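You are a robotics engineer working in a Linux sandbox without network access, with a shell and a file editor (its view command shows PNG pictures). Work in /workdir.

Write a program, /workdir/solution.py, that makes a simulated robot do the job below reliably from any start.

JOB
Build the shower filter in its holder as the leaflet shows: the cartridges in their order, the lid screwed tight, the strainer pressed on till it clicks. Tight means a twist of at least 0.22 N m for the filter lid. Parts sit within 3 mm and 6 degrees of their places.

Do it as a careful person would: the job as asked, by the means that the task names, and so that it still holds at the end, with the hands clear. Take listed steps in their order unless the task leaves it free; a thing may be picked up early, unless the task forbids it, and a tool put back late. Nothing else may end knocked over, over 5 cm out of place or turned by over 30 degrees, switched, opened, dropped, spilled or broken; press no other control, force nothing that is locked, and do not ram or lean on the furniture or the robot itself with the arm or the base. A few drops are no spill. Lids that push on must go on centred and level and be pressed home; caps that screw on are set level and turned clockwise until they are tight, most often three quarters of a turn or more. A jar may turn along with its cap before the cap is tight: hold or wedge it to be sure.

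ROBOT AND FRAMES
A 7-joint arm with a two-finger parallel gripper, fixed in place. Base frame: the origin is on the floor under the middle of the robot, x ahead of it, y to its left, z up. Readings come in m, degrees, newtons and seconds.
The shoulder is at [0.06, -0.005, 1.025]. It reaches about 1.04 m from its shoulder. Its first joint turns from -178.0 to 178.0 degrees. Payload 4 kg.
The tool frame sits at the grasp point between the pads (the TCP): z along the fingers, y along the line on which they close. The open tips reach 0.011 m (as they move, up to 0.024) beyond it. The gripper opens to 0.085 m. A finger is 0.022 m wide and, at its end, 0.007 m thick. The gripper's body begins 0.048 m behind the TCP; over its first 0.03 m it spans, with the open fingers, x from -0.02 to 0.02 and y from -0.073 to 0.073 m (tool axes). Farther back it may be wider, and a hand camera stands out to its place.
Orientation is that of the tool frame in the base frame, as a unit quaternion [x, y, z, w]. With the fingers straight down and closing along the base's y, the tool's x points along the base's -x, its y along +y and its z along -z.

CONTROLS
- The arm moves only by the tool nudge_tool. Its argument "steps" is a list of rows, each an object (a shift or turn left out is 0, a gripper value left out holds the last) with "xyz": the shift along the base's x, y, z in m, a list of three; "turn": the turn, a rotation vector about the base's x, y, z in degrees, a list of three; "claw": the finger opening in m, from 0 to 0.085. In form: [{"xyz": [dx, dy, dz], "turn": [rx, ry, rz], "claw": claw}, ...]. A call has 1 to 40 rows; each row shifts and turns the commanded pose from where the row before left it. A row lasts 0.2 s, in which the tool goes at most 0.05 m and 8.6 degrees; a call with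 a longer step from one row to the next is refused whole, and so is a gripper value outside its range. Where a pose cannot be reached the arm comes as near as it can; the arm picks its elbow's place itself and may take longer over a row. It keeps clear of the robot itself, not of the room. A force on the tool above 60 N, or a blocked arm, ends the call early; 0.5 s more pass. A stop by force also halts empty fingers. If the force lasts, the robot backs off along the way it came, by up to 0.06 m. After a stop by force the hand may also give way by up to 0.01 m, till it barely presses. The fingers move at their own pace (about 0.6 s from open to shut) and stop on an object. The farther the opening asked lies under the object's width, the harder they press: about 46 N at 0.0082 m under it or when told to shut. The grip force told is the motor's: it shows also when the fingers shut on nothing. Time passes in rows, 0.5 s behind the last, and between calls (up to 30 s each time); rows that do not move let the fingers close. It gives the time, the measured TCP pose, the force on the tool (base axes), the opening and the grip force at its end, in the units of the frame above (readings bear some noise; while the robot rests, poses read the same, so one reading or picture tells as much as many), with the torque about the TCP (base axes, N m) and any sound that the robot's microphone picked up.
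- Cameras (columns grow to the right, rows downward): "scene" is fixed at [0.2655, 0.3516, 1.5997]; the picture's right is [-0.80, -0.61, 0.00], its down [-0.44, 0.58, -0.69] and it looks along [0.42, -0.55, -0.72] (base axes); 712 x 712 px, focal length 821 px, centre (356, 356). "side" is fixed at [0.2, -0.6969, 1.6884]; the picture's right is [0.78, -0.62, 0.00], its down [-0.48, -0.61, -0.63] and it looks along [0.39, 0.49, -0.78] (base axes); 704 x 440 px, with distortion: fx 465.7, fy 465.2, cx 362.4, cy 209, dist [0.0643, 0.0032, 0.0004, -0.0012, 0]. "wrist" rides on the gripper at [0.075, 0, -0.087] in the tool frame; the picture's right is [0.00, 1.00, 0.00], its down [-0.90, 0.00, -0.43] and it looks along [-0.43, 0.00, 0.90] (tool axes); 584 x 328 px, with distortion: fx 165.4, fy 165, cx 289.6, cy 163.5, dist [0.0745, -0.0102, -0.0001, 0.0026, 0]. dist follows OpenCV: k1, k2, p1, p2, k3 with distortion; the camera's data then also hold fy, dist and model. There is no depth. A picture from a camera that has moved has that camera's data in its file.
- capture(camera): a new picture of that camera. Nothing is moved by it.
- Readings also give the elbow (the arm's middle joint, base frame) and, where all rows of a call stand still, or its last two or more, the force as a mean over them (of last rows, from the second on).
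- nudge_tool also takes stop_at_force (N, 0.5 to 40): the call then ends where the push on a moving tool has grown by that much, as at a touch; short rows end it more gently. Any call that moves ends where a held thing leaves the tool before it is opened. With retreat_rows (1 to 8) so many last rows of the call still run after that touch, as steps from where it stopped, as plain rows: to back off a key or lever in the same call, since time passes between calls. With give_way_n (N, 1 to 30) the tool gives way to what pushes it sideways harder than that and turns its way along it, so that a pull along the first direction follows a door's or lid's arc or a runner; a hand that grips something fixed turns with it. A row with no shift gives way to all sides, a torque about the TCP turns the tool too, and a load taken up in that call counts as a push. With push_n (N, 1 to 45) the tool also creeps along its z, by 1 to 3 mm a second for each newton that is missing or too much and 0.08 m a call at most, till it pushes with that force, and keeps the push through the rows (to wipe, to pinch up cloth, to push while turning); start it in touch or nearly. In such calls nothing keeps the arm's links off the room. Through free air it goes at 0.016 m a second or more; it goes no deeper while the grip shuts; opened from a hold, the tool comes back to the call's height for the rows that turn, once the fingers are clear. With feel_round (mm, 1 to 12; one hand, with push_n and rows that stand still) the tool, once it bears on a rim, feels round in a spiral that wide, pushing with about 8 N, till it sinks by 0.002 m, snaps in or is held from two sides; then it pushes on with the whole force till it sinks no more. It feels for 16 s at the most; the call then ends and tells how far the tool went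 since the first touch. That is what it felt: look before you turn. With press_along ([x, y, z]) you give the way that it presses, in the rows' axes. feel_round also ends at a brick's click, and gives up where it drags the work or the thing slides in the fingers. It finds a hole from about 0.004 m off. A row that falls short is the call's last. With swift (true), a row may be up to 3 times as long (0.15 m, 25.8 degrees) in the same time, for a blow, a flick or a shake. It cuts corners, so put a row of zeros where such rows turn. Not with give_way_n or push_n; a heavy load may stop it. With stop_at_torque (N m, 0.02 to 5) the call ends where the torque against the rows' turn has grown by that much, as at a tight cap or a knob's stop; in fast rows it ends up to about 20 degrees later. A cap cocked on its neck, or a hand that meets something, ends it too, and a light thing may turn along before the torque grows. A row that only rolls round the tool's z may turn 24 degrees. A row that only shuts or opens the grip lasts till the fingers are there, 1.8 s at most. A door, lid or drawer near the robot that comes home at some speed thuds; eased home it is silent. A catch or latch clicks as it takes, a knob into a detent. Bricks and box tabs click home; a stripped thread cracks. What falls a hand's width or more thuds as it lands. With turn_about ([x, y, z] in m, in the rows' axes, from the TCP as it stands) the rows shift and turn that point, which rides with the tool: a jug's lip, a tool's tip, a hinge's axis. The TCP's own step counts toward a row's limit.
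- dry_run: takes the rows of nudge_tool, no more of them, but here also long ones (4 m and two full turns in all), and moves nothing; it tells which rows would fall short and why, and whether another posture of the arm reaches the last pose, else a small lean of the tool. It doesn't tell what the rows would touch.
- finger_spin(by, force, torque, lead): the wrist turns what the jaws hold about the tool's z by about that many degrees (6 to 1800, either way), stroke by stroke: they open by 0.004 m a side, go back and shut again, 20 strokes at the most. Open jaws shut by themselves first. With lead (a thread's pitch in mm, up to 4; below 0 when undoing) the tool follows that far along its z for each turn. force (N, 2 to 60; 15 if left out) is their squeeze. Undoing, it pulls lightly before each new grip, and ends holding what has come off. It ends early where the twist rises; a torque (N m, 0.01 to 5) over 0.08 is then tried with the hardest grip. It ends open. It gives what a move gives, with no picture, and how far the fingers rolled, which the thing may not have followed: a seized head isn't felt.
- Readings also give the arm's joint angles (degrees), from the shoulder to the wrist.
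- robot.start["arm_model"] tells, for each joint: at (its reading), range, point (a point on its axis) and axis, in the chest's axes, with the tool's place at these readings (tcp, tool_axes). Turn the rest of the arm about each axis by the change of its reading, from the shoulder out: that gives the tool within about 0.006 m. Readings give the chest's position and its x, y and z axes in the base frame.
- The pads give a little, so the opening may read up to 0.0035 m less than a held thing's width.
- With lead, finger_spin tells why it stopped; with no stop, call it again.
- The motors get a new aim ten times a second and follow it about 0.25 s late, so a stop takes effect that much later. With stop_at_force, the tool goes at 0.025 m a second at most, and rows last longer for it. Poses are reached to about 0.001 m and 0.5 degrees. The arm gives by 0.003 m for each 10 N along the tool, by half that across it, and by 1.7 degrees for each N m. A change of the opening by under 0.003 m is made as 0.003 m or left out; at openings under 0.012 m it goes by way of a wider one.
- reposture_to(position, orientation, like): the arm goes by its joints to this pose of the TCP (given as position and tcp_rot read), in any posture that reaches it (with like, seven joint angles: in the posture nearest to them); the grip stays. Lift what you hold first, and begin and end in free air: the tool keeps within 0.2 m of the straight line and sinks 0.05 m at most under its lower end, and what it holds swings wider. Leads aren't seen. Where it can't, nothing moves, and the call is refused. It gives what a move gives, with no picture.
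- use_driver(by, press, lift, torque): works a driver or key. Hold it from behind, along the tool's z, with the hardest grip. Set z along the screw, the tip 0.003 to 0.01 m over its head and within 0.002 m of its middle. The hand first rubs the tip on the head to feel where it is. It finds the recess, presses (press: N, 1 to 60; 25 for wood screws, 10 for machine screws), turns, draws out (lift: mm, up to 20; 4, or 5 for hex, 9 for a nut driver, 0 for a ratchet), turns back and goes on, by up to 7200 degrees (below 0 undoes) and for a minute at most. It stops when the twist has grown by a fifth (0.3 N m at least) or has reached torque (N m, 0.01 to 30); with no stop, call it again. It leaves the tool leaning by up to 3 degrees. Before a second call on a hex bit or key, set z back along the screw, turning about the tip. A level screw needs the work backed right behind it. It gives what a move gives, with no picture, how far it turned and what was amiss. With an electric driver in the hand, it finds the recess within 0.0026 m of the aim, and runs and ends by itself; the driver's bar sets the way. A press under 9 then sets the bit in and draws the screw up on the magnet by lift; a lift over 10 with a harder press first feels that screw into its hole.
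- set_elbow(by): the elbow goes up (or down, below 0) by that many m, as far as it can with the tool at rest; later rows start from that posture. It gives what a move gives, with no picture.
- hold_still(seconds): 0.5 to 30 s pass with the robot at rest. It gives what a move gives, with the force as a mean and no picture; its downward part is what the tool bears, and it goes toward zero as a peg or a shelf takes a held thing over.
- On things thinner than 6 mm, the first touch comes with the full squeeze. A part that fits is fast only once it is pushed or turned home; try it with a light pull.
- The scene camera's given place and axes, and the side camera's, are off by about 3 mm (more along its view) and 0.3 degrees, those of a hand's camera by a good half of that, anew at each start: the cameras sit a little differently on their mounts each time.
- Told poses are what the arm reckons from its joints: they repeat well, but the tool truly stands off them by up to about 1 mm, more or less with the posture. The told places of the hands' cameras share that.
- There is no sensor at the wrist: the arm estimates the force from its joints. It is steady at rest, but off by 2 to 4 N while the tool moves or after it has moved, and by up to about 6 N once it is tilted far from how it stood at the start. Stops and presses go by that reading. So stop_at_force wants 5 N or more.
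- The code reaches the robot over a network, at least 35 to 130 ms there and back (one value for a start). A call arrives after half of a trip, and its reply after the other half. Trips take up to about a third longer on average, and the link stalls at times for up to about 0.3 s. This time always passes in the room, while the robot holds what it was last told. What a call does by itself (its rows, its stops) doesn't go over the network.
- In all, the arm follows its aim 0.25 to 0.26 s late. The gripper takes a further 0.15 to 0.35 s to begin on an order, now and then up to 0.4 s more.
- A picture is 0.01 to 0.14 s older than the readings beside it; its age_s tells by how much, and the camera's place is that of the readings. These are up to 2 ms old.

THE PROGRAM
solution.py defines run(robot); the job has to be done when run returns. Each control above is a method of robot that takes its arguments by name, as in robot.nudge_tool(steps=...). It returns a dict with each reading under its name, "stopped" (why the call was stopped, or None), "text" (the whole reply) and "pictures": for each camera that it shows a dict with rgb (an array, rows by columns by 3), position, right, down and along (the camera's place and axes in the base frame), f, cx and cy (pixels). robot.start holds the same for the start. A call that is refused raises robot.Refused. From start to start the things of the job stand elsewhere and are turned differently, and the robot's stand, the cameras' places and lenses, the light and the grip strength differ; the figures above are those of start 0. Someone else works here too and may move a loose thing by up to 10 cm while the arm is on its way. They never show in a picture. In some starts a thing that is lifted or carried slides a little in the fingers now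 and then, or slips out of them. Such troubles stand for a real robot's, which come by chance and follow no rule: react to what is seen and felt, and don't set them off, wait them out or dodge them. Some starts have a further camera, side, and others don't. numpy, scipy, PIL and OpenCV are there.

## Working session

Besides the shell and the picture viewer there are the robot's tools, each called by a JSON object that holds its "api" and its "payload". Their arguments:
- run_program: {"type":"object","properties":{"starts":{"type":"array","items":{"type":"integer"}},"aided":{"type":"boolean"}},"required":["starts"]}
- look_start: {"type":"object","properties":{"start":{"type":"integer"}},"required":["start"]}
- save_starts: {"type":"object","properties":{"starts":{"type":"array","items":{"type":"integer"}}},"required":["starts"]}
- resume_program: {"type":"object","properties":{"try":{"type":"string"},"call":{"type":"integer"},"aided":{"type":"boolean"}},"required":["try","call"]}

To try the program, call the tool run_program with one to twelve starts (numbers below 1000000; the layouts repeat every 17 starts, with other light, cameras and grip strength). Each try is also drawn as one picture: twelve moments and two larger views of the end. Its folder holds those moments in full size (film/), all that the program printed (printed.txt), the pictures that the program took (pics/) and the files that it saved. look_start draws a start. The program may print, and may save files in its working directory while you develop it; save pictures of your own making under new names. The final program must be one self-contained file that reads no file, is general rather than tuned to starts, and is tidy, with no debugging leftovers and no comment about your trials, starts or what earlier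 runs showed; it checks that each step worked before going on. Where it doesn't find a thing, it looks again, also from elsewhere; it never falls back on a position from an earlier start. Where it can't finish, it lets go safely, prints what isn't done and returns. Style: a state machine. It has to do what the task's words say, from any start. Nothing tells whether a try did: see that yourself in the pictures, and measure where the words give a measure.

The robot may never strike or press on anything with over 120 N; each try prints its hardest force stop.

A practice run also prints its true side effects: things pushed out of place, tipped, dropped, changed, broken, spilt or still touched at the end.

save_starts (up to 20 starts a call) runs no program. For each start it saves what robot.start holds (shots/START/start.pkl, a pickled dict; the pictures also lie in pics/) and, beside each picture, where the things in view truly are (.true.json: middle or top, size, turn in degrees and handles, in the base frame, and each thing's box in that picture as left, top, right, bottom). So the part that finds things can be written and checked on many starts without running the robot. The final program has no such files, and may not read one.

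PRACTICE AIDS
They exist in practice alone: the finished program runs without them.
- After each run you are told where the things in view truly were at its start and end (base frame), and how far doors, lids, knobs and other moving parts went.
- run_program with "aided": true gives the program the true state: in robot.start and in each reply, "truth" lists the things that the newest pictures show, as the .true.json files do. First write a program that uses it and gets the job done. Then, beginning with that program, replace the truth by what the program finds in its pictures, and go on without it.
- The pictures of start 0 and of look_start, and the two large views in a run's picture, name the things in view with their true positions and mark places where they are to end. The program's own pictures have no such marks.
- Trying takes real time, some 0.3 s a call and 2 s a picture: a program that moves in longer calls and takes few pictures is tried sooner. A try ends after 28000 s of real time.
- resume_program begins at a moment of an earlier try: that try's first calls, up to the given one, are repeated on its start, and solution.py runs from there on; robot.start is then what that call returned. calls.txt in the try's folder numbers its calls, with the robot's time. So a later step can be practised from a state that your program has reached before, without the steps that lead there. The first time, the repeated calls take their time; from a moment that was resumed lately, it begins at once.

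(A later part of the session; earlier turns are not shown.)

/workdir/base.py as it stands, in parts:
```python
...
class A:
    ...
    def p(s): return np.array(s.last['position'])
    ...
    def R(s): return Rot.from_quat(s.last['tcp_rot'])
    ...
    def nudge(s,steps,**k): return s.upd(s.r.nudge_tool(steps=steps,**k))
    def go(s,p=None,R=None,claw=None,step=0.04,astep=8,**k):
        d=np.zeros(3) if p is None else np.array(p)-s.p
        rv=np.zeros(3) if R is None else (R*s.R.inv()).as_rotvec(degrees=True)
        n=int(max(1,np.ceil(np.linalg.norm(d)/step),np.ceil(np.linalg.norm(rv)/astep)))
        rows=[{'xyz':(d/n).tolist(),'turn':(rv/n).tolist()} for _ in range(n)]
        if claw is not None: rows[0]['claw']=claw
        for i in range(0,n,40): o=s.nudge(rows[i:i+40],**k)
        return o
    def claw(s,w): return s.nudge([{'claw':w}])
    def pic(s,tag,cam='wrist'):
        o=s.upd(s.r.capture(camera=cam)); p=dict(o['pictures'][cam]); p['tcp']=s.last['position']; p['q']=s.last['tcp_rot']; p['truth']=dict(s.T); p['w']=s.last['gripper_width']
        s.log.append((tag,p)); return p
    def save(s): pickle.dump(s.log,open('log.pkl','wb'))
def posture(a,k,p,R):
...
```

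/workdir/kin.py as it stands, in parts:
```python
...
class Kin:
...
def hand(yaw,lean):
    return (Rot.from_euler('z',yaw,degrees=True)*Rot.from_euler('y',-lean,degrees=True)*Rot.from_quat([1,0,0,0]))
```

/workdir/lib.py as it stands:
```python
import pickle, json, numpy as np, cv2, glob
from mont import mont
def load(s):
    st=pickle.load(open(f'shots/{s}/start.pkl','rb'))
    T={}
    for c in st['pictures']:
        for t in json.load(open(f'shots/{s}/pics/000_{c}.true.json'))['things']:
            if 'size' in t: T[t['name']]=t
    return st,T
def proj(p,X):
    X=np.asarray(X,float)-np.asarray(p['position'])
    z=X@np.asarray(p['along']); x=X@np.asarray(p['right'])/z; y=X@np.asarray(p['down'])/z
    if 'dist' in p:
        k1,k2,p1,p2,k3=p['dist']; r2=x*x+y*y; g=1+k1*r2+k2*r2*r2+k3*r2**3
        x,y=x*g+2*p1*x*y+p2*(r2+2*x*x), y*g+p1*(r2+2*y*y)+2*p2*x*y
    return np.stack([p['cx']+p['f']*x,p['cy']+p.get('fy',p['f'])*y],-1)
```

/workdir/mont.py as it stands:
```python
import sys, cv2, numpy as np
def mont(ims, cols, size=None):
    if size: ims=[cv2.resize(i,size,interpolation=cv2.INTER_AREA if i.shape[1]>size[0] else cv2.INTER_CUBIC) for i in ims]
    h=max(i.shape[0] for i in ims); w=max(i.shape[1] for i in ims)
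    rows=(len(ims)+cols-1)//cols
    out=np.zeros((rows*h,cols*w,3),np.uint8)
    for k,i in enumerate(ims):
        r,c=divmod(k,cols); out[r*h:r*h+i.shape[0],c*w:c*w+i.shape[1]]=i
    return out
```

View /workdir/v/a.png

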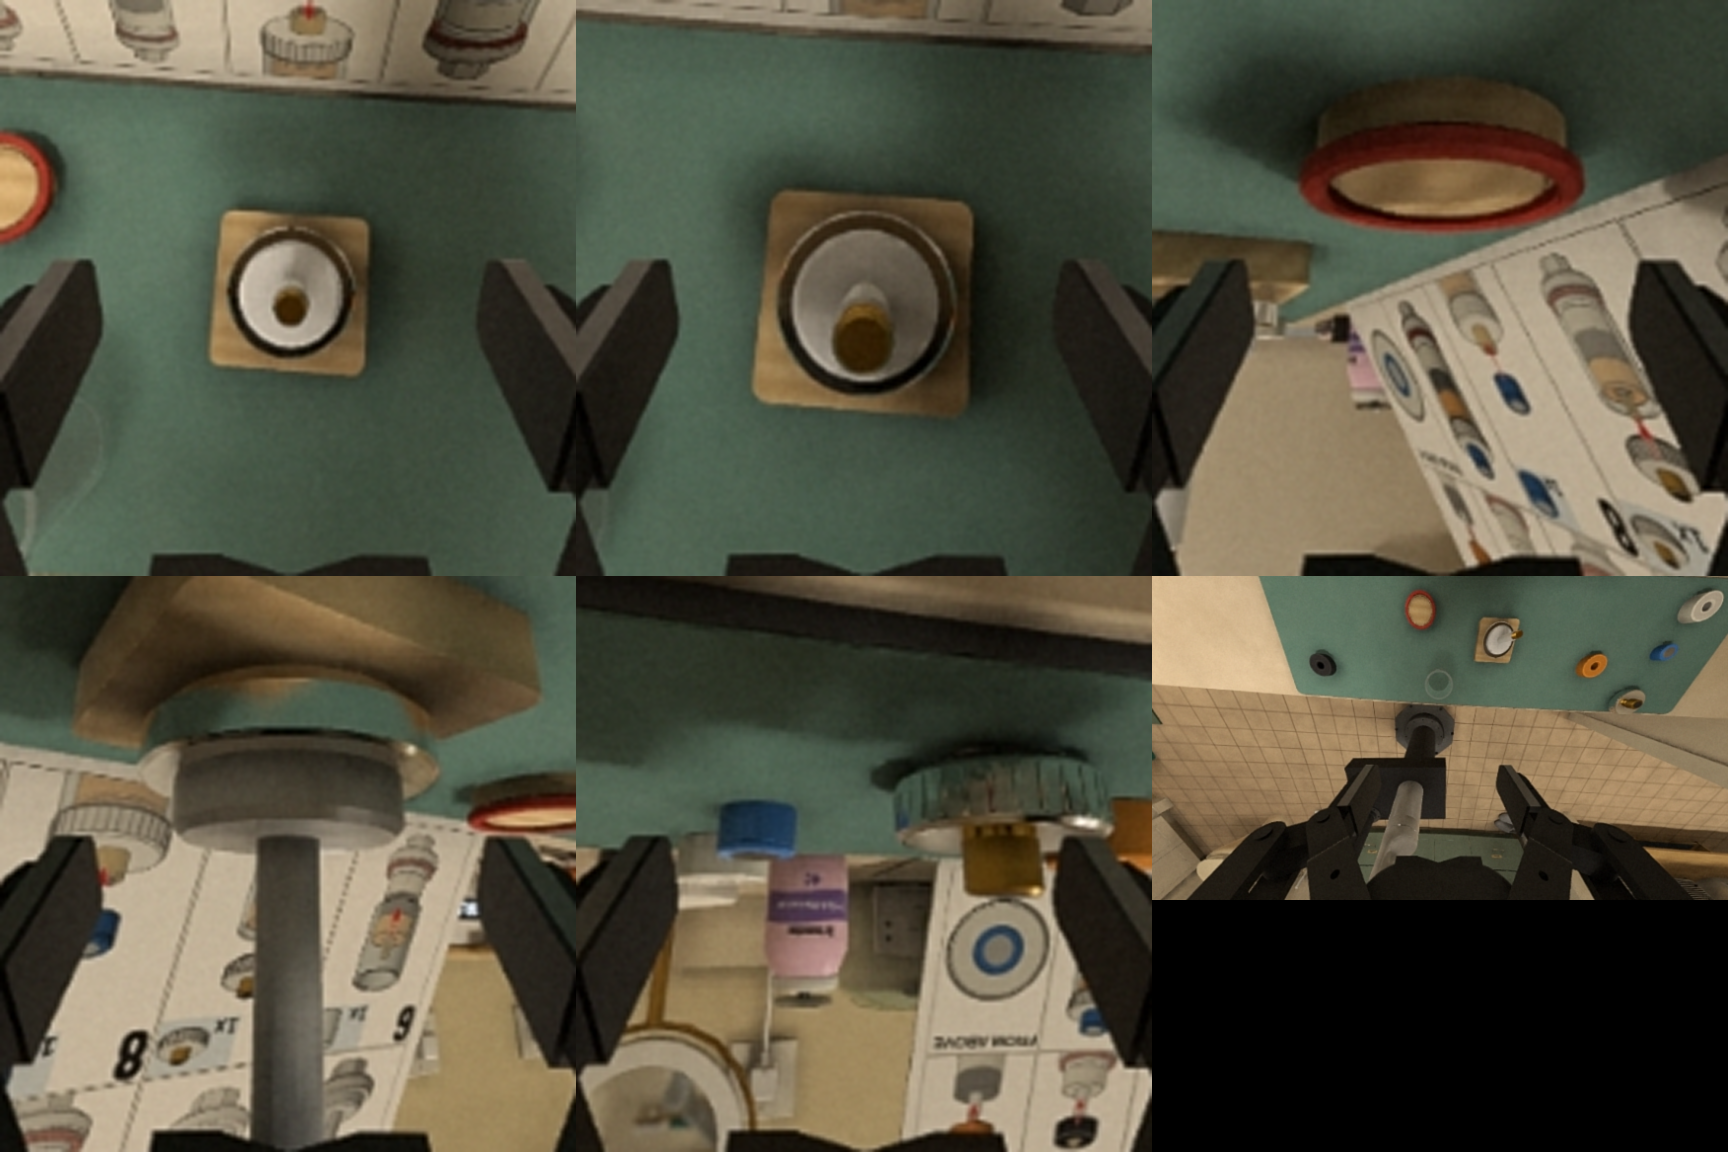

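```bash
cd /workdir; cat >> lib.py <<'E'
def sideview(p,c,z0,z1,half=.035,ppm=8000):
    c=np.array(c,float); d=c-p['position']; d[2]=0; d/=np.linalg.norm(d); u=np.array([d[1],-d[0],0])
    U,Z=np.meshgrid(np.arange(-half,half,1/ppm),np.arange(z1,z0,-1/ppm))
    X=c*[1,1,0]+U[...,None]*u+Z[...,None]*np.array([0,0,1.])
    uv=proj(p,X).astype(np.float32)
    im=cv2.remap(p['rgb'][...,::-1].copy(),uv[...,0],uv[...,1],cv2.INTER_CUBIC)
    im=np.clip(im*1.4,0,255).astype(np.uint8)
    for z in np.arange(np.ceil(z0*200)/200,z1,.005):
        r=int(round((z1-z)*ppm)); 
        for x in np.arange(-half,half,.005): cv2.circle(im,(int(round((x+half)*ppm)),r),1,(0,255,255) if abs(x)>1e-6 else (0,0,255),-1)
        cv2.putText(im,'%.0f'%(z*1000),(0,r+4),0,.4,(255,255,255))
    return im
E
python3 -c "
from lib import *
L=dict(pickle.load(open('runs/003_start4/log.pkl','rb')))
a=sideview(L['filter foot'],[.525,-.215,0],.81,.94)
b=sideview(L['red seal'],[.574,-.068,0],.80,.835)
c=sideview(L['filter lid'],[.432,-.475,0],.80,.85)
d=sideview(L['filter lid'],[.494,-.541,0],.80,.835)
r=np.vstack([b,c,d]); 
cv2.imwrite('v/a.png',mont([a,r],2))
"
```

```text
(no output)
```

View /workdir/v/a.png

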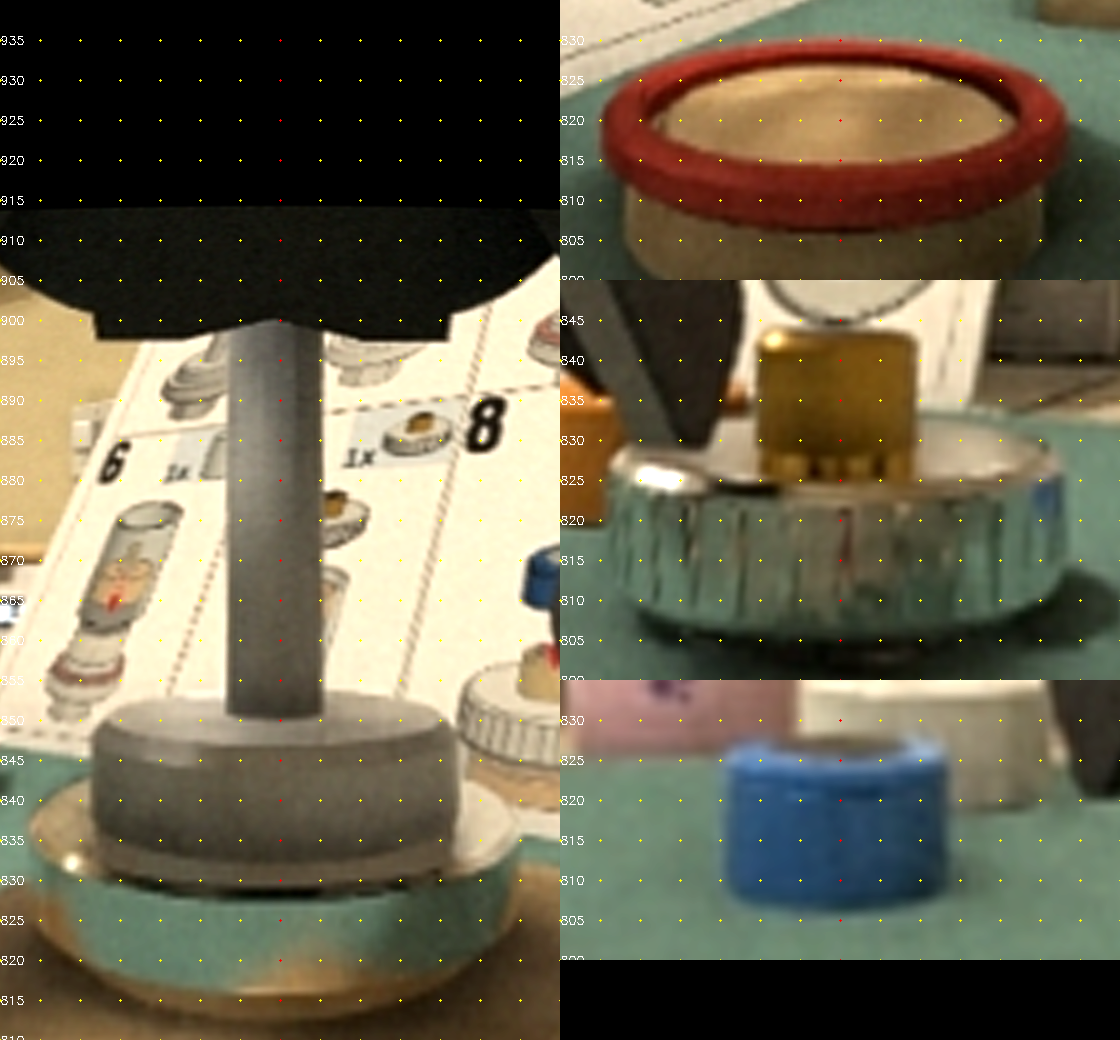

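```bash
cd /workdir; cat > proto.py <<'E'
def ext(w): return 0.011+np.sqrt(.0571**2-(.0376-(.085-w)/2)**2)-.043
def corner(R,w):
    M=R.as_matrix(); return M[:,2]*ext(w)-M[:,0]*.011
def tr(a,n,cam='wrist'):
    a.pic(n,cam); t=a.T[n]; print('   TRUE',n,t['centre'],t['tilt'],t['yaw'],t['foot_top_z'])
def brief(a,tag):
    o=a.last; print(tag,o['t'],o['position'],'F',o['force'],'M',o['ft_torque'],'w',o['gripper_width'],o['gripper_force'],o['stopped'] or '',*[f'{k}={o[k]}' for k in o if k not in ('t','position','tcp_rot','force','ft_torque','gripper_width','gripper_force','stopped','text','pictures','truth','joint angles','elbow','chest position','chest axes','arm_model') and not k.startswith('joints allow')])
def run(robot):
    a=A(robot); k=Kin(robot.start)
    posture(a,k,[.45,-.1,1.1],hand(0,20))
    f=np.array(a.T['filter foot']['centre']); L=35
    for n,w,zc,sq,zb,seat in [('red seal',.056,.816,.002,.817,.838),('white filter cartridge',.041,.811,.004,.808,.850),('black filter cartridge',.041,.811,.004,.808,.870),('orange filter cartridge',.041,.811,.004,.808,.890),('clear sleeve',.053,.855,.003,.808,.843),('filter lid',.056,.812,.005,.808,.912)]:
        c=np.array(a.T[n]['centre']); yaw=np.degrees(np.arctan2(c[1],c[0]-.06)); R=hand(yaw,L)
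        a.go([a.p[0],a.p[1],1.03]); a.go([c[0],c[1],1.0],R,claw=min(.085,w+.025)); tr(a,n); c=np.array(a.T[n]['centre'])
        fw=np.array([np.cos(np.radians(yaw)),np.sin(np.radians(yaw)),0])
        g=np.array([c[0],c[1],zc])-corner(R,w)-fw*.001
        a.go(g+[0,0,.03]); a.pic(n+' pre'); a.go(g); brief(a,n)
        a.claw(w-sq); brief(a,' grip'); tr(a,n)
        zt=g[2]+(.94-zb)
        a.go([g[0],g[1],zt]); brief(a,' lifted'); tr(a,n)
        yaw=np.degrees(np.arctan2(f[1],f[0]-.06)); R=hand(yaw,L); fw=np.array([np.cos(np.radians(yaw)),np.sin(np.radians(yaw)),0])
        h=np.array([f[0],f[1],zc+seat-zb])-corner(R,w)-fw*.001
        a.go([h[0],h[1],zt],R); a.go([h[0],h[1],zt]); brief(a,' over'); tr(a,n)
        a.go(h-[0,0,.003],stop_at_force=6,step=.005); brief(a,' down, want %.4f'%h[2]); tr(a,n)
        a.nudge([{},{},{}]); brief(a,' still')
        a.claw(w+.012); a.go([a.p[0],a.p[1],1.0]); tr(a,n)
        a.save()
E
cat kin.py base.py proto.py > solution.py
```

```text
(no output)
```

{"api": "run_program", "payload": {"starts": [7], "aided": true}}

```text
start 7: the program ran to its end; ended at 123 s after 115 calls; force stops 0; side effects: none; picture: runs/004_start7/film.png
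truly, at the start (base frame, m): red seal middle [0.679, 0.096, 0.819], turned -89.0 degrees; white filter cartridge middle [0.579, -0.304, 0.818], turned 47.0 degrees; black filter cartridge middle [0.558, 0.291, 0.818], turned -29.0 degrees; orange filter cartridge middle [0.551, -0.216, 0.818], turned 163.0 degrees; clear sleeve middle [0.557, 0.024, 0.844], turned -164.0 degrees; filter lid middle [0.608, -0.388, 0.825], turned -16.0 degrees; blue strainer middle [0.735, -0.351, 0.816], turned 69.0 degrees; filter foot middle [0.643, -0.055, 0.868], turned -89.0 degrees; filter work board middle [0.628, -0.056, 0.812], turned -89.0 degrees
truly, at the end (base frame, m): red seal middle [0.678, 0.096, 0.819], turned -89.0 degrees; white filter cartridge middle [0.644, -0.056, 0.859], turned 69.0 degrees; black filter cartridge middle [0.643, -0.056, 0.879], turned -65.0 degrees; orange filter cartridge middle [0.643, -0.056, 0.899], turned -180.0 degrees; clear sleeve middle [0.643, -0.056, 0.875], turned -171.0 degrees; filter lid middle [0.643, -0.056, 0.935], turned 14.0 degrees; blue strainer middle [0.735, -0.351, 0.816], turned 69.0 degrees; filter foot middle [0.643, -0.056, 0.868], turned -88.0 degrees; filter work board middle [0.628, -0.056, 0.812], turned -89.0 degrees; filter leaflet middle [0.846, -0.05, 0.933], turned -89.0 degrees; dabber dish middle [0.811, -0.336, 0.89], slid to -0.0 (shut 0.0, open 0.004); spare toothbrush head middle [0.787, 0.218, 0.838], turned -89.0 degrees; polish remover dabber middle [0.811, -0.336, 0.841], turned -89.0 degrees; nail care drawer middle [0.738, -0.152, 0.659], slid to 0.0 (shut 0.0, open 0.425); wax warmer dial middle [0.943, -0.193, 0.841], turned to 0.0 degrees (shut 0.0, open 140.0); spare toothbrush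 head middle [0.786, 0.248, 0.838], turned -89.0 degrees
truly, parts that move: roller set lid turns from 0 (shut) to 92 (open) degrees: -0 at the start, -0 to -0 on the way, -0 at the end; nail care drawer slides from 0 (shut) to 425 (open) mm: 0 at the start, 0 to 0 on the way, 0 at the end; makeup drawer slides from 0 (shut) to 425 (open) mm: 0 at the start, 0 to 0 on the way, 0 at the end; dabber dish slides from 0 (shut) to 4 (open) mm: -0 at the start, -0 to -0 on the way, -0 at the end; wax warmer dial turns from 0 (shut) to 140 (open) degrees: 0 at the start, 0 to 0 on the way, 0 at the end
  mean force=[-1.38, 0.19, 3.85]
   TRUE orange filter cartridge [0.643, -0.055, 0.899] 0 -180.0 [0.889, 0.909]
   TRUE clear sleeve [0.557, 0.024, 0.844] 0 -164.0 [0.808, 0.881]
clear sleeve 90.5 [0.5531, 0.0241, 0.8781] F [-0.7, -0.6, -0.5] M [0.06, 0.06, 0.24] w 0.0779 0.0 
 grip 92.1 [0.5527, 0.024, 0.8781] F [-1.4, -1.1, -0.5] M [0.11, 0.01, 0.25] w 0.0537 18.3  mean force=[-1.4, -1.13, -0.26]
   TRUE clear sleeve [0.556, 0.024, 0.844] 0 -164.0 [0.808, 0.881]
 lifted 93.7 [0.5532, 0.0239, 1.0109] F [-0.4, -0.6, -0.7] M [-0.05, -0.04, -0.07] w 0.0537 18.1 
   TRUE clear sleeve [0.557, 0.024, 0.977] 0 -164.0 [0.94, 1.014]
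 over 95.6 [0.639, -0.0544, 1.0102] F [0.9, -0.4, -1.9] M [-0.2, -0.03, 0.15] w 0.0537 18.3 
   TRUE clear sleeve [0.643, -0.054, 0.976] 0 -172.0 [0.94, 1.013]
 down, want 0.9134 100.2 [0.6387, -0.0543, 0.9102] F [1.6, 0.0, -1.3] M [-0.11, -0.01, 0.09] w 0.0537 18.3 
   TRUE clear sleeve [0.642, -0.054, 0.877] 0 -172.0 [0.84, 0.913]
 still 101.4 [0.6387, -0.0543, 0.9099] F [0.5, 0.3, -1.1] M [-0.1, 0.0, 0.09] w 0.0537 18.2  mean force=[0.56, 0.26, -1.02]
   TRUE clear sleeve [0.643, -0.055, 0.875] 0 -171.0 [0.838, 0.911]
   TRUE filter lid [0.608, -0.388, 0.825] 0 -16.0 [0.808, 0.842]
filter lid 110.9 [0.6052, -0.3863, 0.8352] F [0.6, -0.2, -1.2] M [-0.23, -0.11, 0.15] w 0.0816 0.1 
 grip 112.7 [0.6051, -0.3862, 0.835] F [0.2, 0.1, -0.5] M [-0.25, -0.12, 0.14] w 0.0547 18.7  mean force=[0.34, 0.0, -0.74]
   TRUE filter lid [0.609, -0.388, 0.825] 0 -15.0 [0.808, 0.842]
 lifted 114.9 [0.6046, -0.3863, 0.9667] F [0.1, -0.1, -1.6] M [-0.32, -0.07, 0.05] w 0.0547 18.6 
   TRUE filter lid [0.608, -0.388, 0.957] 0 -15.0 [0.94, 0.974]
 over 118.0 [0.6398, -0.0549, 0.9671] F [0.6, -0.1, -1.3] M [-0.19, -0.24, 0.01] w 0.0547 19.2 
   TRUE filter lid [0.644, -0.055, 0.957] 1 14.0 [0.94, 0.974]
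 down, want 0.9389 120.1 [0.6391, -0.0552, 0.9453] F [-1.0, -0.7, -1.0] M [-0.14, -0.12, 0.15] w 0.0547 18.3 stopped in row 7: the force on the tool changed by as much as was asked; the commanded pose now lies on the row's line, as far along as the tool got stopped in row 7=the force on the tool changed by as much as was asked; the commanded pose now lies on the row's line, as far along as the tool got
   TRUE filter lid [0.643, -0.055, 0.935] 0 14.0 [0.918, 0.952]
 still 121.3 [0.6392, -0.0551, 0.9453] F [-1.1, -0.6, -1.0] M [-0.17, -0.11, 0.14] w 0.0547 18.7  mean force=[-1.07, -0.64, -0.88]
   TRUE filter lid [0.643, -0.056, 0.935] 0 14.0 [0.918, 0.952]
```

```bash
cd /workdir; head -42 runs/004_start7/printed.txt | cut -c1-170;  python3 -c "
from lib import *
L=pickle.load(open('runs/004_start7/log.pkl','rb'))
print(len(L))
idx=[1,2,3,8,10,11,12,13, 29,31,32,34,36,38,39,41]
ims=[cv2.resize(L[i][1]['rgb'][110:270,210:370,::-1],None,fx=2.5,fy=2.5,interpolation=cv2.INTER_CUBIC) for i in idx]
cv2.imwrite('v/a.png',mont(ims,4))"
```

```text
posture [-20.1  -1.1  -0.5 101.2  -7.6  61.3  22.2]
[-9.8, -1.5, 9.6, 101.6, -7.2, 61.0, 22.0] 6.8
   TRUE red seal [0.679, 0.096, 0.819] 0 -89.0 [0.817, 0.822]
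red seal 13.8 [0.6746, 0.0956, 0.8385] F [0.2, -2.8, -1.1] M [0.17, -0.16, 0.32] w 0.0813 0.1 
 grip 14.9 [0.6746, 0.0954, 0.8385] F [-1.0, -1.9, -0.2] M [0.07, -0.16, 0.21] w 0.0544 1.1  mean force=[-0.35, -2.35, -0.62]
   TRUE red seal [0.679, 0.097, 0.82] 0 -89.0 [0.817, 0.822]
 lifted 16.3 [0.6753, 0.0954, 0.9619] F [1.0, -0.7, -0.5] M [0.17, 0.13, 0.08] w 0.0541 0.1 
   TRUE red seal [0.678, 0.096, 0.819] 0 -89.0 [0.817, 0.822]
 over 19.3 [0.6394, -0.0548, 0.9617] F [-0.4, 0.1, -0.1] M [-0.1, -0.05, 0.42] w 0.0544 0.1 
   TRUE red seal [0.678, 0.096, 0.819] 0 -89.0 [0.817, 0.822]
 down, want 0.8599 24.5 [0.6393, -0.055, 0.8609] F [0.3, -1.1, -0.4] M [-0.01, -0.01, 0.14] w 0.0544 0.3 stopped in row 21: the force on the tool changed by as much as wa
   TRUE red seal [0.678, 0.096, 0.819] 0 -89.0 [0.817, 0.822]
 still 25.7 [0.6395, -0.0548, 0.8613] F [-0.2, -1.5, 0.5] M [0.09, 0.03, 0.17] w 0.0544 0.1  mean force=[-0.22, -1.32, 0.25]
   TRUE red seal [0.678, 0.096, 0.819] 0 -89.0 [0.817, 0.822]
   TRUE white filter cartridge [0.579, -0.304, 0.818] 0 47.0 [0.808, 0.828]
white filter cartridge 34.9 [0.5748, -0.3009, 0.835] F [0.6, -0.5, -1.0] M [-0.18, 0.09, 0.01] w 0.0653 0.1 
 grip 36.7 [0.5746, -0.3007, 0.8359] F [0.4, -0.7, -1.0] M [-0.04, 0.08, 0.07] w 0.0408 18.3  mean force=[0.25, -0.55, -0.84]
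   TRUE white filter cartridge [0.58, -0.303, 0.818] 0 46.0 [0.808, 0.828]
 lifted 38.9 [0.5746, -0.3015, 0.9665] F [-0.2, -0.9, 0.4] M [-0.11, -0.07, 0.21] w 0.0408 17.8 
   TRUE white filter cartridge [0.579, -0.304, 0.949] 0 46.0 [0.939, 0.959]
 over 42.4 [0.6374, -0.0543, 0.9669] F [0.4, -1.3, 1.1] M [-0.06, 0.05, 0.14] w 0.0408 18.1 
   TRUE white filter cartridge [0.643, -0.055, 0.949] 1 71.0 [0.939, 0.959]
 down, want 0.8781 46.8 [0.6376, -0.0543, 0.8775] F [-0.7, -0.4, 2.3] M [-0.07, 0.22, 0.28] w 0.0405 16.2 
   TRUE white filter cartridge [0.643, -0.055, 0.86] 3 69.0 [0.849, 0.872]
 still 48.0 [0.6376, -0.0542, 0.8775] F [-0.8, -0.4, 2.5] M [-0.07, 0.23, 0.32] w 0.0405 16.4  mean force=[-0.77, -0.4, 2.42]
   TRUE white filter cartridge [0.643, -0.055, 0.859] 0 68.0 [0.849, 0.869]
   TRUE black filter cartridge [0.558, 0.291, 0.818] 0 -29.0 [0.808, 0.828]
black filter cartridge 56.8 [0.5532, 0.2887, 0.8366] F [-0.1, -2.0, 1.1] M [0.22, 0.24, 0.16] w 0.0666 0.0 
 grip 58.2 [0.5539, 0.2879, 0.8361] F [-1.5, -0.6, 0.4] M [0.03, 0.1, -0.07] w 0.0422 23.7  mean force=[-0.13, -2.17, 0.65]
   TRUE black filter cartridge [0.558, 0.291, 0.818] 1 -29.0 [0.808, 0.829]
 lifted 59.6 [0.5525, 0.2885, 0.9688] F [-0.4, -0.7, -1.5] M [0.02, -0.09, 0.18] w 0.0422 23.6 
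   TRUE black filter cartridge [0.557, 0.291, 0.951] 1 -29.0 [0.941, 0.962]
 over 62.7 [0.6377, -0.054, 0.9674] F [-0.8, 1.5, -1.1] M [-0.35, -0.19, -0.14] w 0.0422 23.5 
   TRUE black filter cartridge [0.643, -0.054, 0.95] 1 -65.0 [0.939, 0.96]
 down, want 0.8981 66.3 [0.638, -0.0546, 0.8976] F [-0.5, -1.9, 2.7] M [-0.05, -0.06, 0.29] w 0.0422 22.9 
   TRUE black filter cartridge [0.643, -0.055, 0.88] 1 -65.0 [0.869, 0.89]
 still 67.5 [0.6379, -0.0545, 0.8976] F [-0.3, -2.0, 3.1] M [-0.04, -0.09, 0.31] w 0.0422 22.9  mean force=[-0.33, -2.0, 3.05]
   TRUE black filter cartridge [0.643, -0.055, 0.879] 0 -65.0 [0.869, 0.889]
   TRUE orange filter cartridge [0.551, -0.216, 0.818] 0 163.0 [0.808, 0.828]
orange filter cartridge 74.4 [0.5464, -0.2129, 0.8362] F [0.1, -0.6, -1.1] M [-0.14, -0.28, 0.36] w 0.066 0.1 
 grip 76.3 [0.5463, -0.2128, 0.8362] F [0.1, -0.9, -0.9] M [-0.1, -0.28, 0.38] w 0.0411 18.6  mean force=[0.06, -0.82, -0.91]
   TRUE orange filter cartridge [0.551, -0.215, 0.818] 1 162.0 [0.808, 0.829]
42
```

View /workdir/v/a.png

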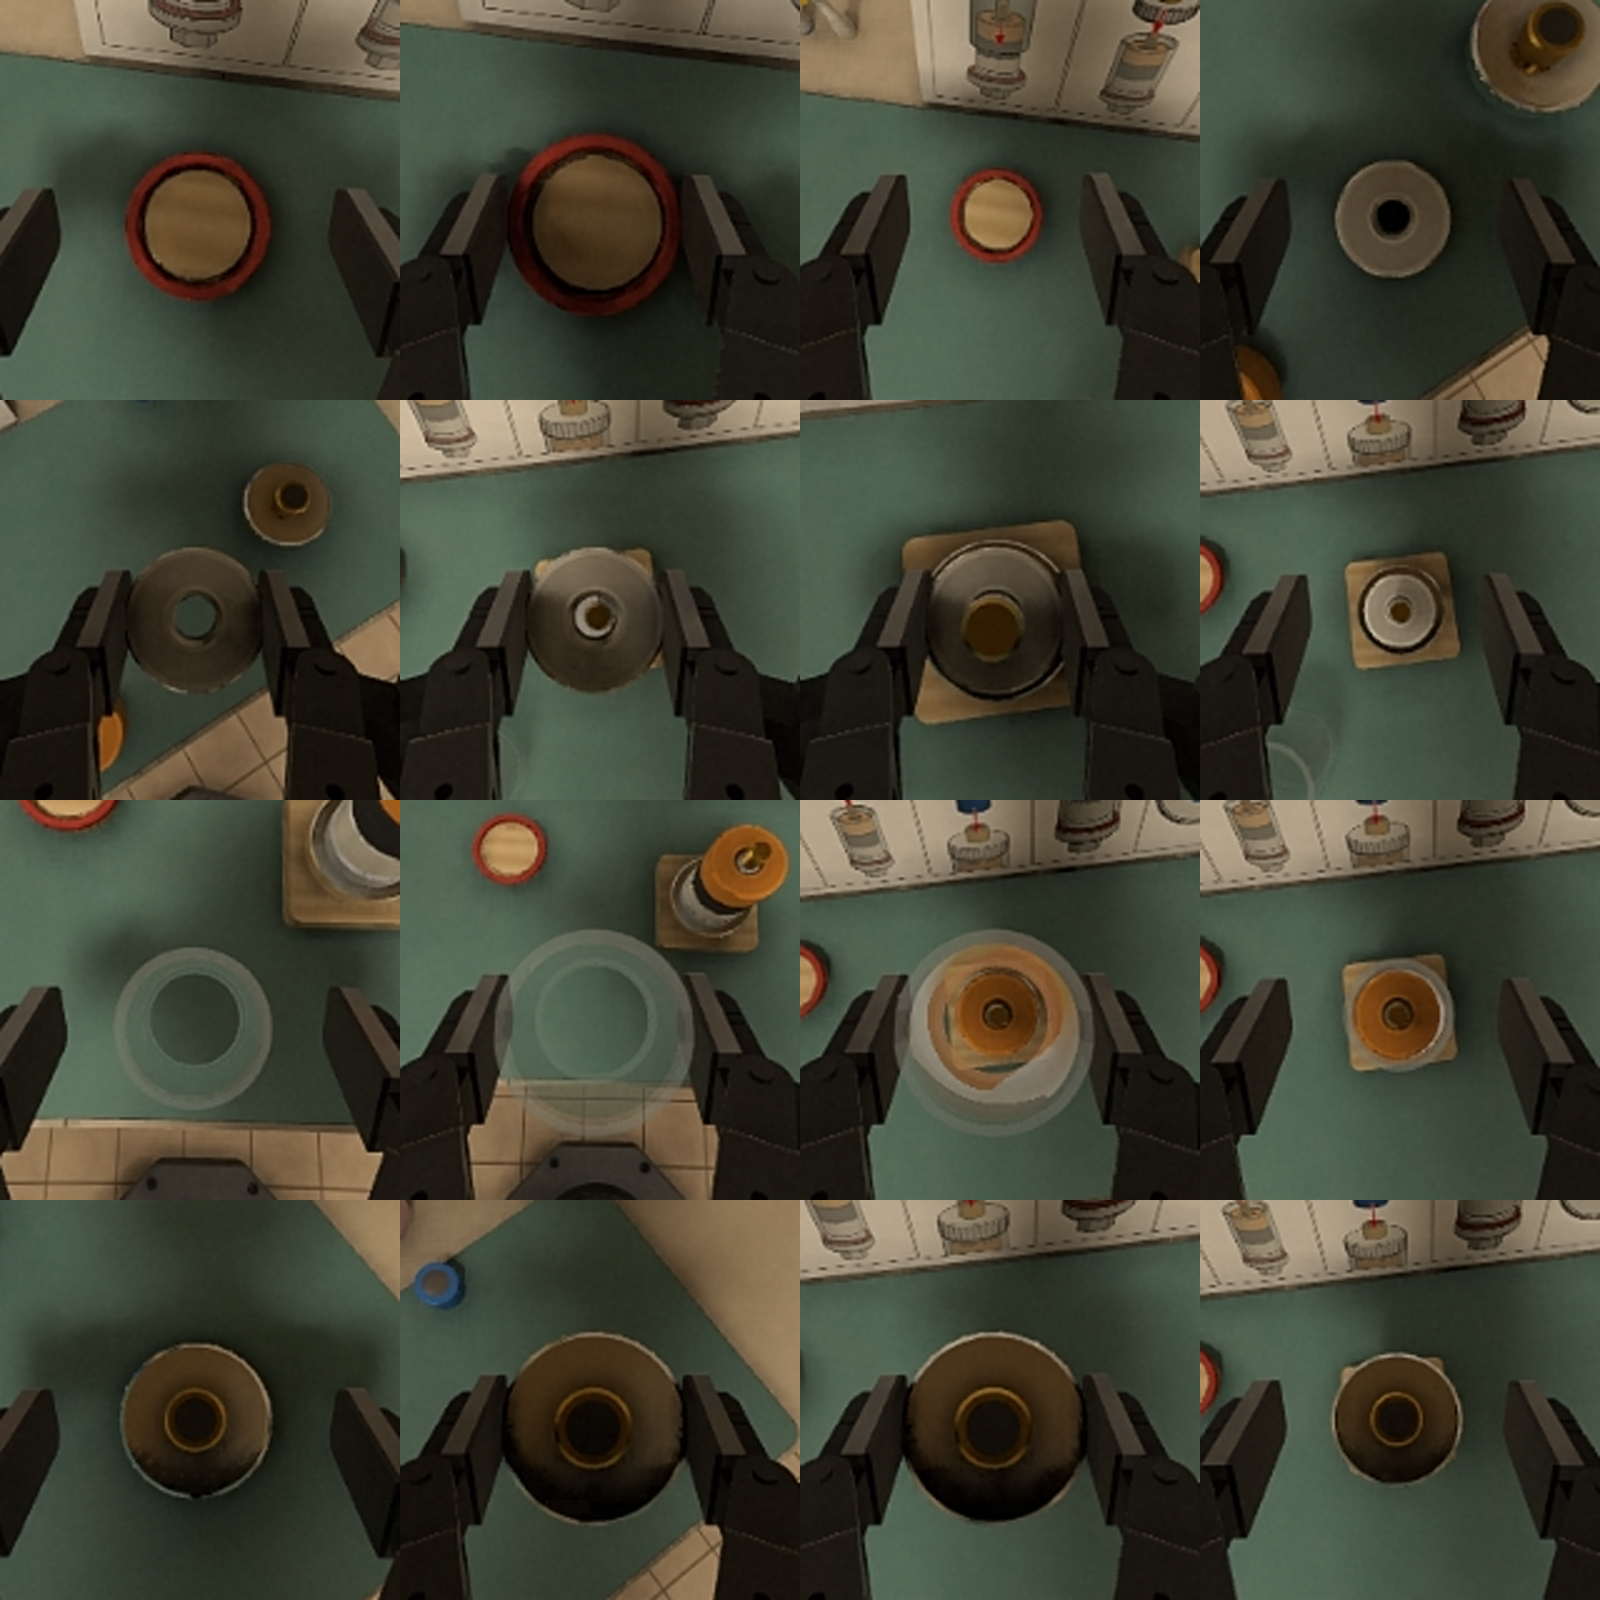

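```bash
cd /workdir; sed -n '1,/^def run/p' proto.py | head -n -1 > ph.py; cat > t.py <<'E'
def run(robot):
    a=A(robot); k=Kin(robot.start)
    posture(a,k,[.5,.05,1.05],hand(0,30))
    f=np.array(a.T['filter foot']['centre']); L=35; n='red seal'; w=.054
    c=np.array(a.T[n]['centre']); yaw=np.degrees(np.arctan2(c[1],c[0]-.06)); R=hand(yaw,L)
    fw=np.array([np.cos(np.radians(yaw)),np.sin(np.radians(yaw)),0])
    for zc,ws in [(.8135,(.054,.051,.048,.044)),(.8155,(.052,)),(.812,(.053,)),(.812,(.051,))]:
        c=np.array(a.T[n]['centre'])
        g=np.array([c[0],c[1],zc])-corner(R,w)-fw*.001
        a.go(g+[0,0,.03],R,claw=.07); a.go(g); brief(a,n)
        for x in ws: a.claw(x); a.nudge([{},{}]); brief(a,' grip %.3f'%x); tr(a,n)
        a.go(g+[0,0,.04]); brief(a,' up'); tr(a,n)
        if zc==.812 and ws[0]==.051: break
        a.go(g); a.claw(.07); tr(a,n)
    zt=g[2]+(.94-.817)
    a.go([g[0],g[1],zt]); brief(a,' lifted'); tr(a,n)
    yaw=np.degrees(np.arctan2(f[1],f[0]-.06)); R=hand(yaw,L); fw=np.array([np.cos(np.radians(yaw)),np.sin(np.radians(yaw)),0])
    h=np.array([f[0],f[1],.839])-corner(R,w)-fw*.001
    a.go([h[0],h[1],zt],R); a.go([h[0],h[1],zt]); brief(a,' over'); tr(a,n)
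    a.go(h+[0,0,.012]); brief(a,' near'); tr(a,n)
    a.go(h,stop_at_force=6,step=.005); brief(a,' down, want %.4f'%h[2]); tr(a,n)
    a.claw(w+.012); tr(a,n); a.go([a.p[0],a.p[1],1.0]); tr(a,n)
    a.save()
E
cat kin.py base.py ph.py t.py > solution.py
```

```text
(no output)
```

{"api": "run_program", "payload": {"starts": [7], "aided": true}}

```text
start 7: the program ran to its end; ended at 51 s after 60 calls; force stops 0; side effects: none; picture: runs/005_start7/film.png
truly, at the start (base frame, m): red seal middle [0.679, 0.096, 0.819], turned -89.0 degrees; white filter cartridge middle [0.579, -0.304, 0.818], turned 47.0 degrees; black filter cartridge middle [0.558, 0.291, 0.818], turned -29.0 degrees; orange filter cartridge middle [0.551, -0.216, 0.818], turned 163.0 degrees; clear sleeve middle [0.557, 0.024, 0.844], turned -164.0 degrees; filter lid middle [0.608, -0.388, 0.825], turned -16.0 degrees; blue strainer middle [0.735, -0.351, 0.816], turned 69.0 degrees; filter foot middle [0.643, -0.055, 0.868], turned -89.0 degrees; filter work board middle [0.628, -0.056, 0.812], turned -89.0 degrees
truly, at the end (base frame, m): red seal middle [0.65, 0.14, 0.81], turned 109.0 degrees; white filter cartridge middle [0.579, -0.304, 0.818], turned 47.0 degrees; black filter cartridge middle [0.557, 0.29, 0.818], turned -29.0 degrees; orange filter cartridge middle [0.551, -0.216, 0.818], turned 163.0 degrees; clear sleeve middle [0.556, 0.024, 0.844], turned -164.0 degrees; filter lid middle [0.608, -0.388, 0.825], turned -16.0 degrees; blue strainer middle [0.735, -0.351, 0.816], turned 70.0 degrees; filter foot middle [0.642, -0.055, 0.868], turned -88.0 degrees; filter work board middle [0.627, -0.056, 0.812], turned -88.0 degrees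; filter leaflet middle [0.846, -0.05, 0.933], turned -89.0 degrees; dabber dish middle [0.811, -0.336, 0.89], slid to -0.0 (shut 0.0, open 0.004); spare toothbrush head middle [0.787, 0.218, 0.838], turned -89.0 degrees; polish remover dabber middle [0.811, -0.336, 0.841], turned -89.0 degrees; nail care drawer middle [0.738, -0.152, 0.659], slid to 0.0 (shut 0.0, open 0.425); wax warmer dial middle [0.943, -0.193, 0.841], turned to 0.0 degrees (shut 0.0, open 140.0); spare toothbrush head middle [0.786, 0.248, 0.838], turned -89.0 degrees
truly, parts that move: nail care drawer slides from 0 (shut) to 425 (open) mm: 0 at the start, 0 to 0 on the way, 0 at the end; makeup drawer slides from 0 (shut) to 425 (open) mm: 0 at the start, 0 to 0 on the way, 0 at the end; sanitizer start button slides from 0 (shut) to 2 (open) mm: -0 at the start, -0 to -0 on the way, -0 at the end; dabber dish slides from 0 (shut) to 4 (open) mm: -0 at the start, -0 to -0 on the way, -0 at the end; wax warmer dial turns from 0 (shut) to 140 (open) degrees: 0 at the start, 0 to 0 on the way, 0 at the end
0.13, 0.1, 0.03] w 0.0439 0.1 stopped in row 2: the held thing left the tool; the commanded pose is now the measured one stopped in row 2=the held thing left the tool; the commanded pose is now the measured one
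   TRUE red seal [0.684, 0.099, 0.82] 11 -92.0 [0.81, 0.829]
   TRUE red seal [0.682, 0.104, 0.818] 17 -103.0 [0.806, 0.83]
red seal 25.1 [0.6781, 0.104, 0.8391] F [-1.1, -2.4, 0.3] M [0.09, 0.05, 0.27] w 0.07 0.1 
 grip 0.052 27.2 [0.678, 0.1009, 0.8399] F [-1.1, -2.9, 2.0] M [-0.31, 0.11, -0.04] w 0.0524 1.8  mean force=[-1.05, -2.91, 2.02]
   TRUE red seal [0.682, 0.104, 0.818] 17 -104.0 [0.807, 0.83]
 up 28.0 [0.6784, 0.1064, 0.8772] F [0.2, -1.5, 1.1] M [-0.13, 0.16, 0.18] w 0.052 0.1 
   TRUE red seal [0.682, 0.104, 0.818] 17 -104.0 [0.807, 0.83]
   TRUE red seal [0.681, 0.104, 0.818] 17 -102.0 [0.806, 0.83]
red seal 31.6 [0.6768, 0.1032, 0.8365] F [-0.1, -1.1, -0.4] M [0.11, -0.01, 0.18] w 0.07 0.2 
 grip 0.053 33.6 [0.6786, 0.1034, 0.8417] F [-0.1, -1.5, 6.5] M [-0.2, -0.26, 0.25] w 0.0537 1.0  mean force=[-0.15, -1.48, 6.49]
   TRUE red seal [0.653, 0.139, 0.816] 13 112.0 [0.805, 0.827]
 up 34.4 [0.675, 0.1029, 0.8682] F [-0.5, -0.7, 0.4] M [-0.19, 0.03, -0.01] w 0.053 0.0 
   TRUE red seal [0.652, 0.138, 0.815] 10 112.0 [0.807, 0.823]
   TRUE red seal [0.65, 0.14, 0.81] 0 109.0 [0.808, 0.813]
red seal 38.7 [0.6467, 0.14, 0.8354] F [-0.8, -0.9, 0.5] M [0.09, -0.05, 0.18] w 0.07 0.2 
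 grip 0.051 40.8 [0.6466, 0.14, 0.8362] F [-2.1, -0.2, 4.1] M [-0.07, -0.04, -0.06] w 0.0513 0.1  mean force=[-2.07, -0.24, 4.03]
   TRUE red seal [0.65, 0.14, 0.81] 0 109.0 [0.808, 0.813]
 up 41.7 [0.646, 0.1392, 0.8744] F [0.8, -1.1, -0.9] M [0.08, 0.04, 0.13] w 0.0513 0.0 
   TRUE red seal [0.65, 0.14, 0.81] 0 109.0 [0.808, 0.813]
 lifted 42.9 [0.6469, 0.1395, 0.9584] F [-1.1, -0.8, -0.6] M [0.08, -0.09, -0.04] w 0.0513 0.1 
   TRUE red seal [0.65, 0.14, 0.81] 0 109.0 [0.808, 0.813]
 over 45.3 [0.6394, -0.0552, 0.9574] F [-1.8, -0.4, -0.9] M [-0.18, -0.21, 0.32] w 0.0513 0.0 
   TRUE red seal [0.65, 0.14, 0.81] 0 109.0 [0.808, 0.813]
 near 46.5 [0.6388, -0.0544, 0.8744] F [-0.3, 1.1, -0.8] M [-0.09, 0.09, 0.28] w 0.0513 0.2 
   TRUE red seal [0.65, 0.14, 0.81] 0 109.0 [0.808, 0.813]
 down, want 0.8622 47.7 [0.6399, -0.0546, 0.8622] F [0.1, 0.1, 2.0] M [-0.06, 0.36, 0.26] w 0.0513 0.0 
   TRUE red seal [0.65, 0.14, 0.81] 0 109.0 [0.808, 0.813]
   TRUE red seal [0.65, 0.14, 0.81] 0 109.0 [0.808, 0.813]
   TRUE red seal [0.65, 0.14, 0.81] 0 109.0 [0.808, 0.813]
```

```bash
cd /workdir; head -13 runs/005_start7/printed.txt | cut -c1-130;  python3 -c "
from lib import *
L=pickle.load(open('runs/005_start7/log.pkl','rb'))
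ims=[cv2.resize(L[i][1]['rgb'][140:260,230:350,::-1],None,fx=3,fy=3,interpolation=cv2.INTER_CUBIC) for i in range(6)]
cv2.imwrite('v/a.png',np.clip(mont(ims,3)*1.6,0,255).astype(np.uint8))"
```

```text
posture [  9.8   0.3   0.2 113.6   8.1  36.7 -14.9]
[24.0, -0.1, 14.5, 114.2, 7.9, 36.5, -14.6] 8.7
red seal 11.3 [0.675, 0.0955, 0.8373] F [-1.0, -1.5, -1.3] M [0.01, -0.18, 0.02] w 0.0704 0.0 
 grip 0.054 13.4 [0.6744, 0.0958, 0.8363] F [-0.8, 0.2, -1.7] M [-0.17, -0.18, 0.0] w 0.0547 2.5  mean force=[-0.75, 0.12, -1.66]
   TRUE red seal [0.679, 0.097, 0.819] 0 -89.0 [0.817, 0.822]
 grip 0.051 15.6 [0.6744, 0.0958, 0.8364] F [-0.9, 0.1, -1.3] M [-0.17, -0.2, -0.02] w 0.0551 20.6  mean force=[-0.88, 0.08, -1.37
   TRUE red seal [0.679, 0.097, 0.819] 0 -89.0 [0.817, 0.822]
 grip 0.048 17.6 [0.6744, 0.0958, 0.8365] F [-0.8, 0.1, -1.4] M [-0.18, -0.21, -0.01] w 0.0551 37.0  mean force=[-0.82, 0.07, -1.4
   TRUE red seal [0.679, 0.097, 0.819] 0 -89.0 [0.817, 0.822]
 grip 0.044 19.8 [0.6744, 0.0958, 0.8365] F [-0.8, 0.0, -1.5] M [-0.18, -0.19, 0.0] w 0.0551 47.6  mean force=[-0.79, 0.05, -1.5]
   TRUE red seal [0.679, 0.097, 0.819] 0 -89.0 [0.817, 0.822]
 up 20.9 [0.6754, 0.0955, 0.877] F [0.8, 0.3, 0.0] M [-0.13, 0.1, 0.03] w 0.0439 0.1 stopped in row 2: the held thing left the too
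   TRUE red seal [0.684, 0.099, 0.82] 11 -92.0 [0.81, 0.829]
```

View /workdir/v/a.png

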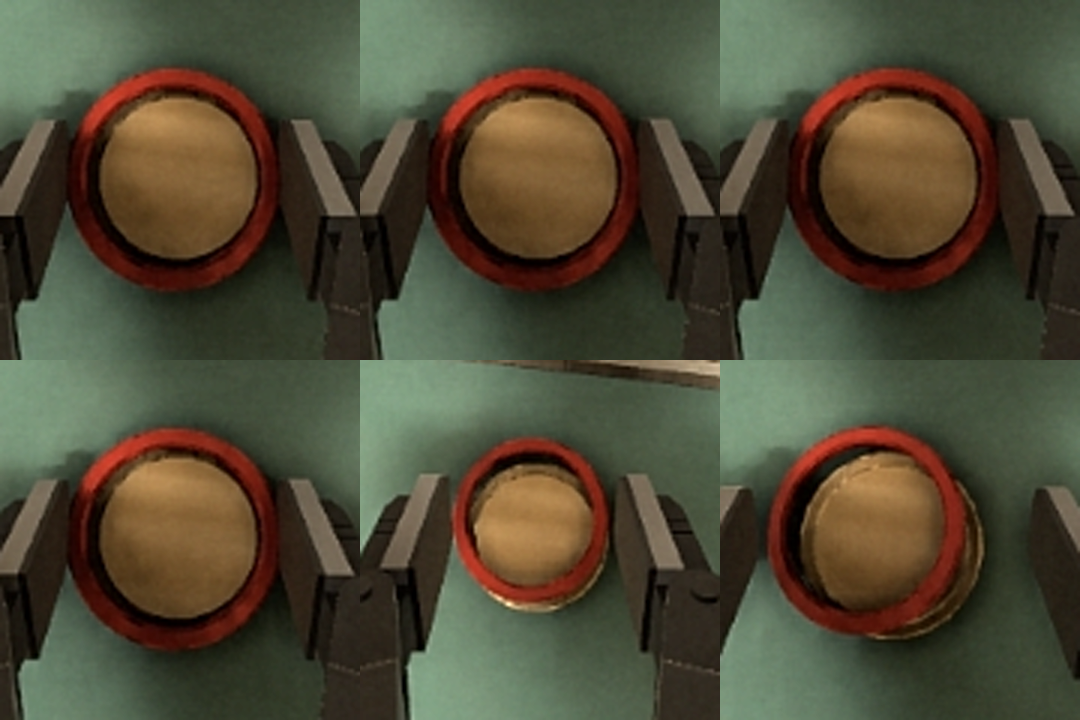

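```bash
cd /workdir; cat >> base.py <<'E'
import builtins
_F=open('out.txt','w')
def print(*a,**k): builtins.print(*a,file=_F,flush=True)
E
cat > t.py <<'E'
def run(robot):
    a=A(robot); k=Kin(robot.start)
    posture(a,k,[.5,.05,1.05],hand(0,30))
    f=np.array(a.T['filter foot']['centre']); L=35; n='red seal'; w=.055
    c=np.array(a.T[n]['centre']); yaw=np.degrees(np.arctan2(c[1],c[0]-.06)); R=hand(yaw,L)
    fw=np.array([np.cos(np.radians(yaw)),np.sin(np.radians(yaw)),0])
    a.go(c+[0,0,.1],R,claw=.07); tr(a,n)
    c=np.array(a.T[n]['centre']); zc=.8125
    g=np.array([c[0],c[1],zc])-corner(R,w)-fw*.001
    a.go(g+[0,0,.03],R,claw=.07); a.go(g); brief(a,n)
    a.claw(.051); brief(a,' grip'); tr(a,n)
    for dz in (.003,.008,.03): a.go(g+[0,0,dz],step=.003); brief(a,' up'); tr(a,n)
    zt=g[2]+(.94-.817)
    a.go([g[0],g[1],zt]); brief(a,' lifted'); tr(a,n)
    yaw=np.degrees(np.arctan2(f[1],f[0]-.06)); R=hand(yaw,L); fw=np.array([np.cos(np.radians(yaw)),np.sin(np.radians(yaw)),0])
    h=np.array([f[0],f[1],.839])-corner(R,w)-fw*.001
    a.go([h[0],h[1],zt],R); a.go([h[0],h[1],zt]); brief(a,' over'); tr(a,n)
    a.go(h+[0,0,.012]); brief(a,' near'); tr(a,n)
    a.go(h,stop_at_force=6,step=.005); brief(a,' down, want %.4f'%h[2]); tr(a,n)
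    a.claw(w+.012); tr(a,n); a.go([a.p[0],a.p[1],1.0]); tr(a,n)
    a.save()
E
cat kin.py base.py ph.py t.py > solution.py
```

```text
(no output)
```

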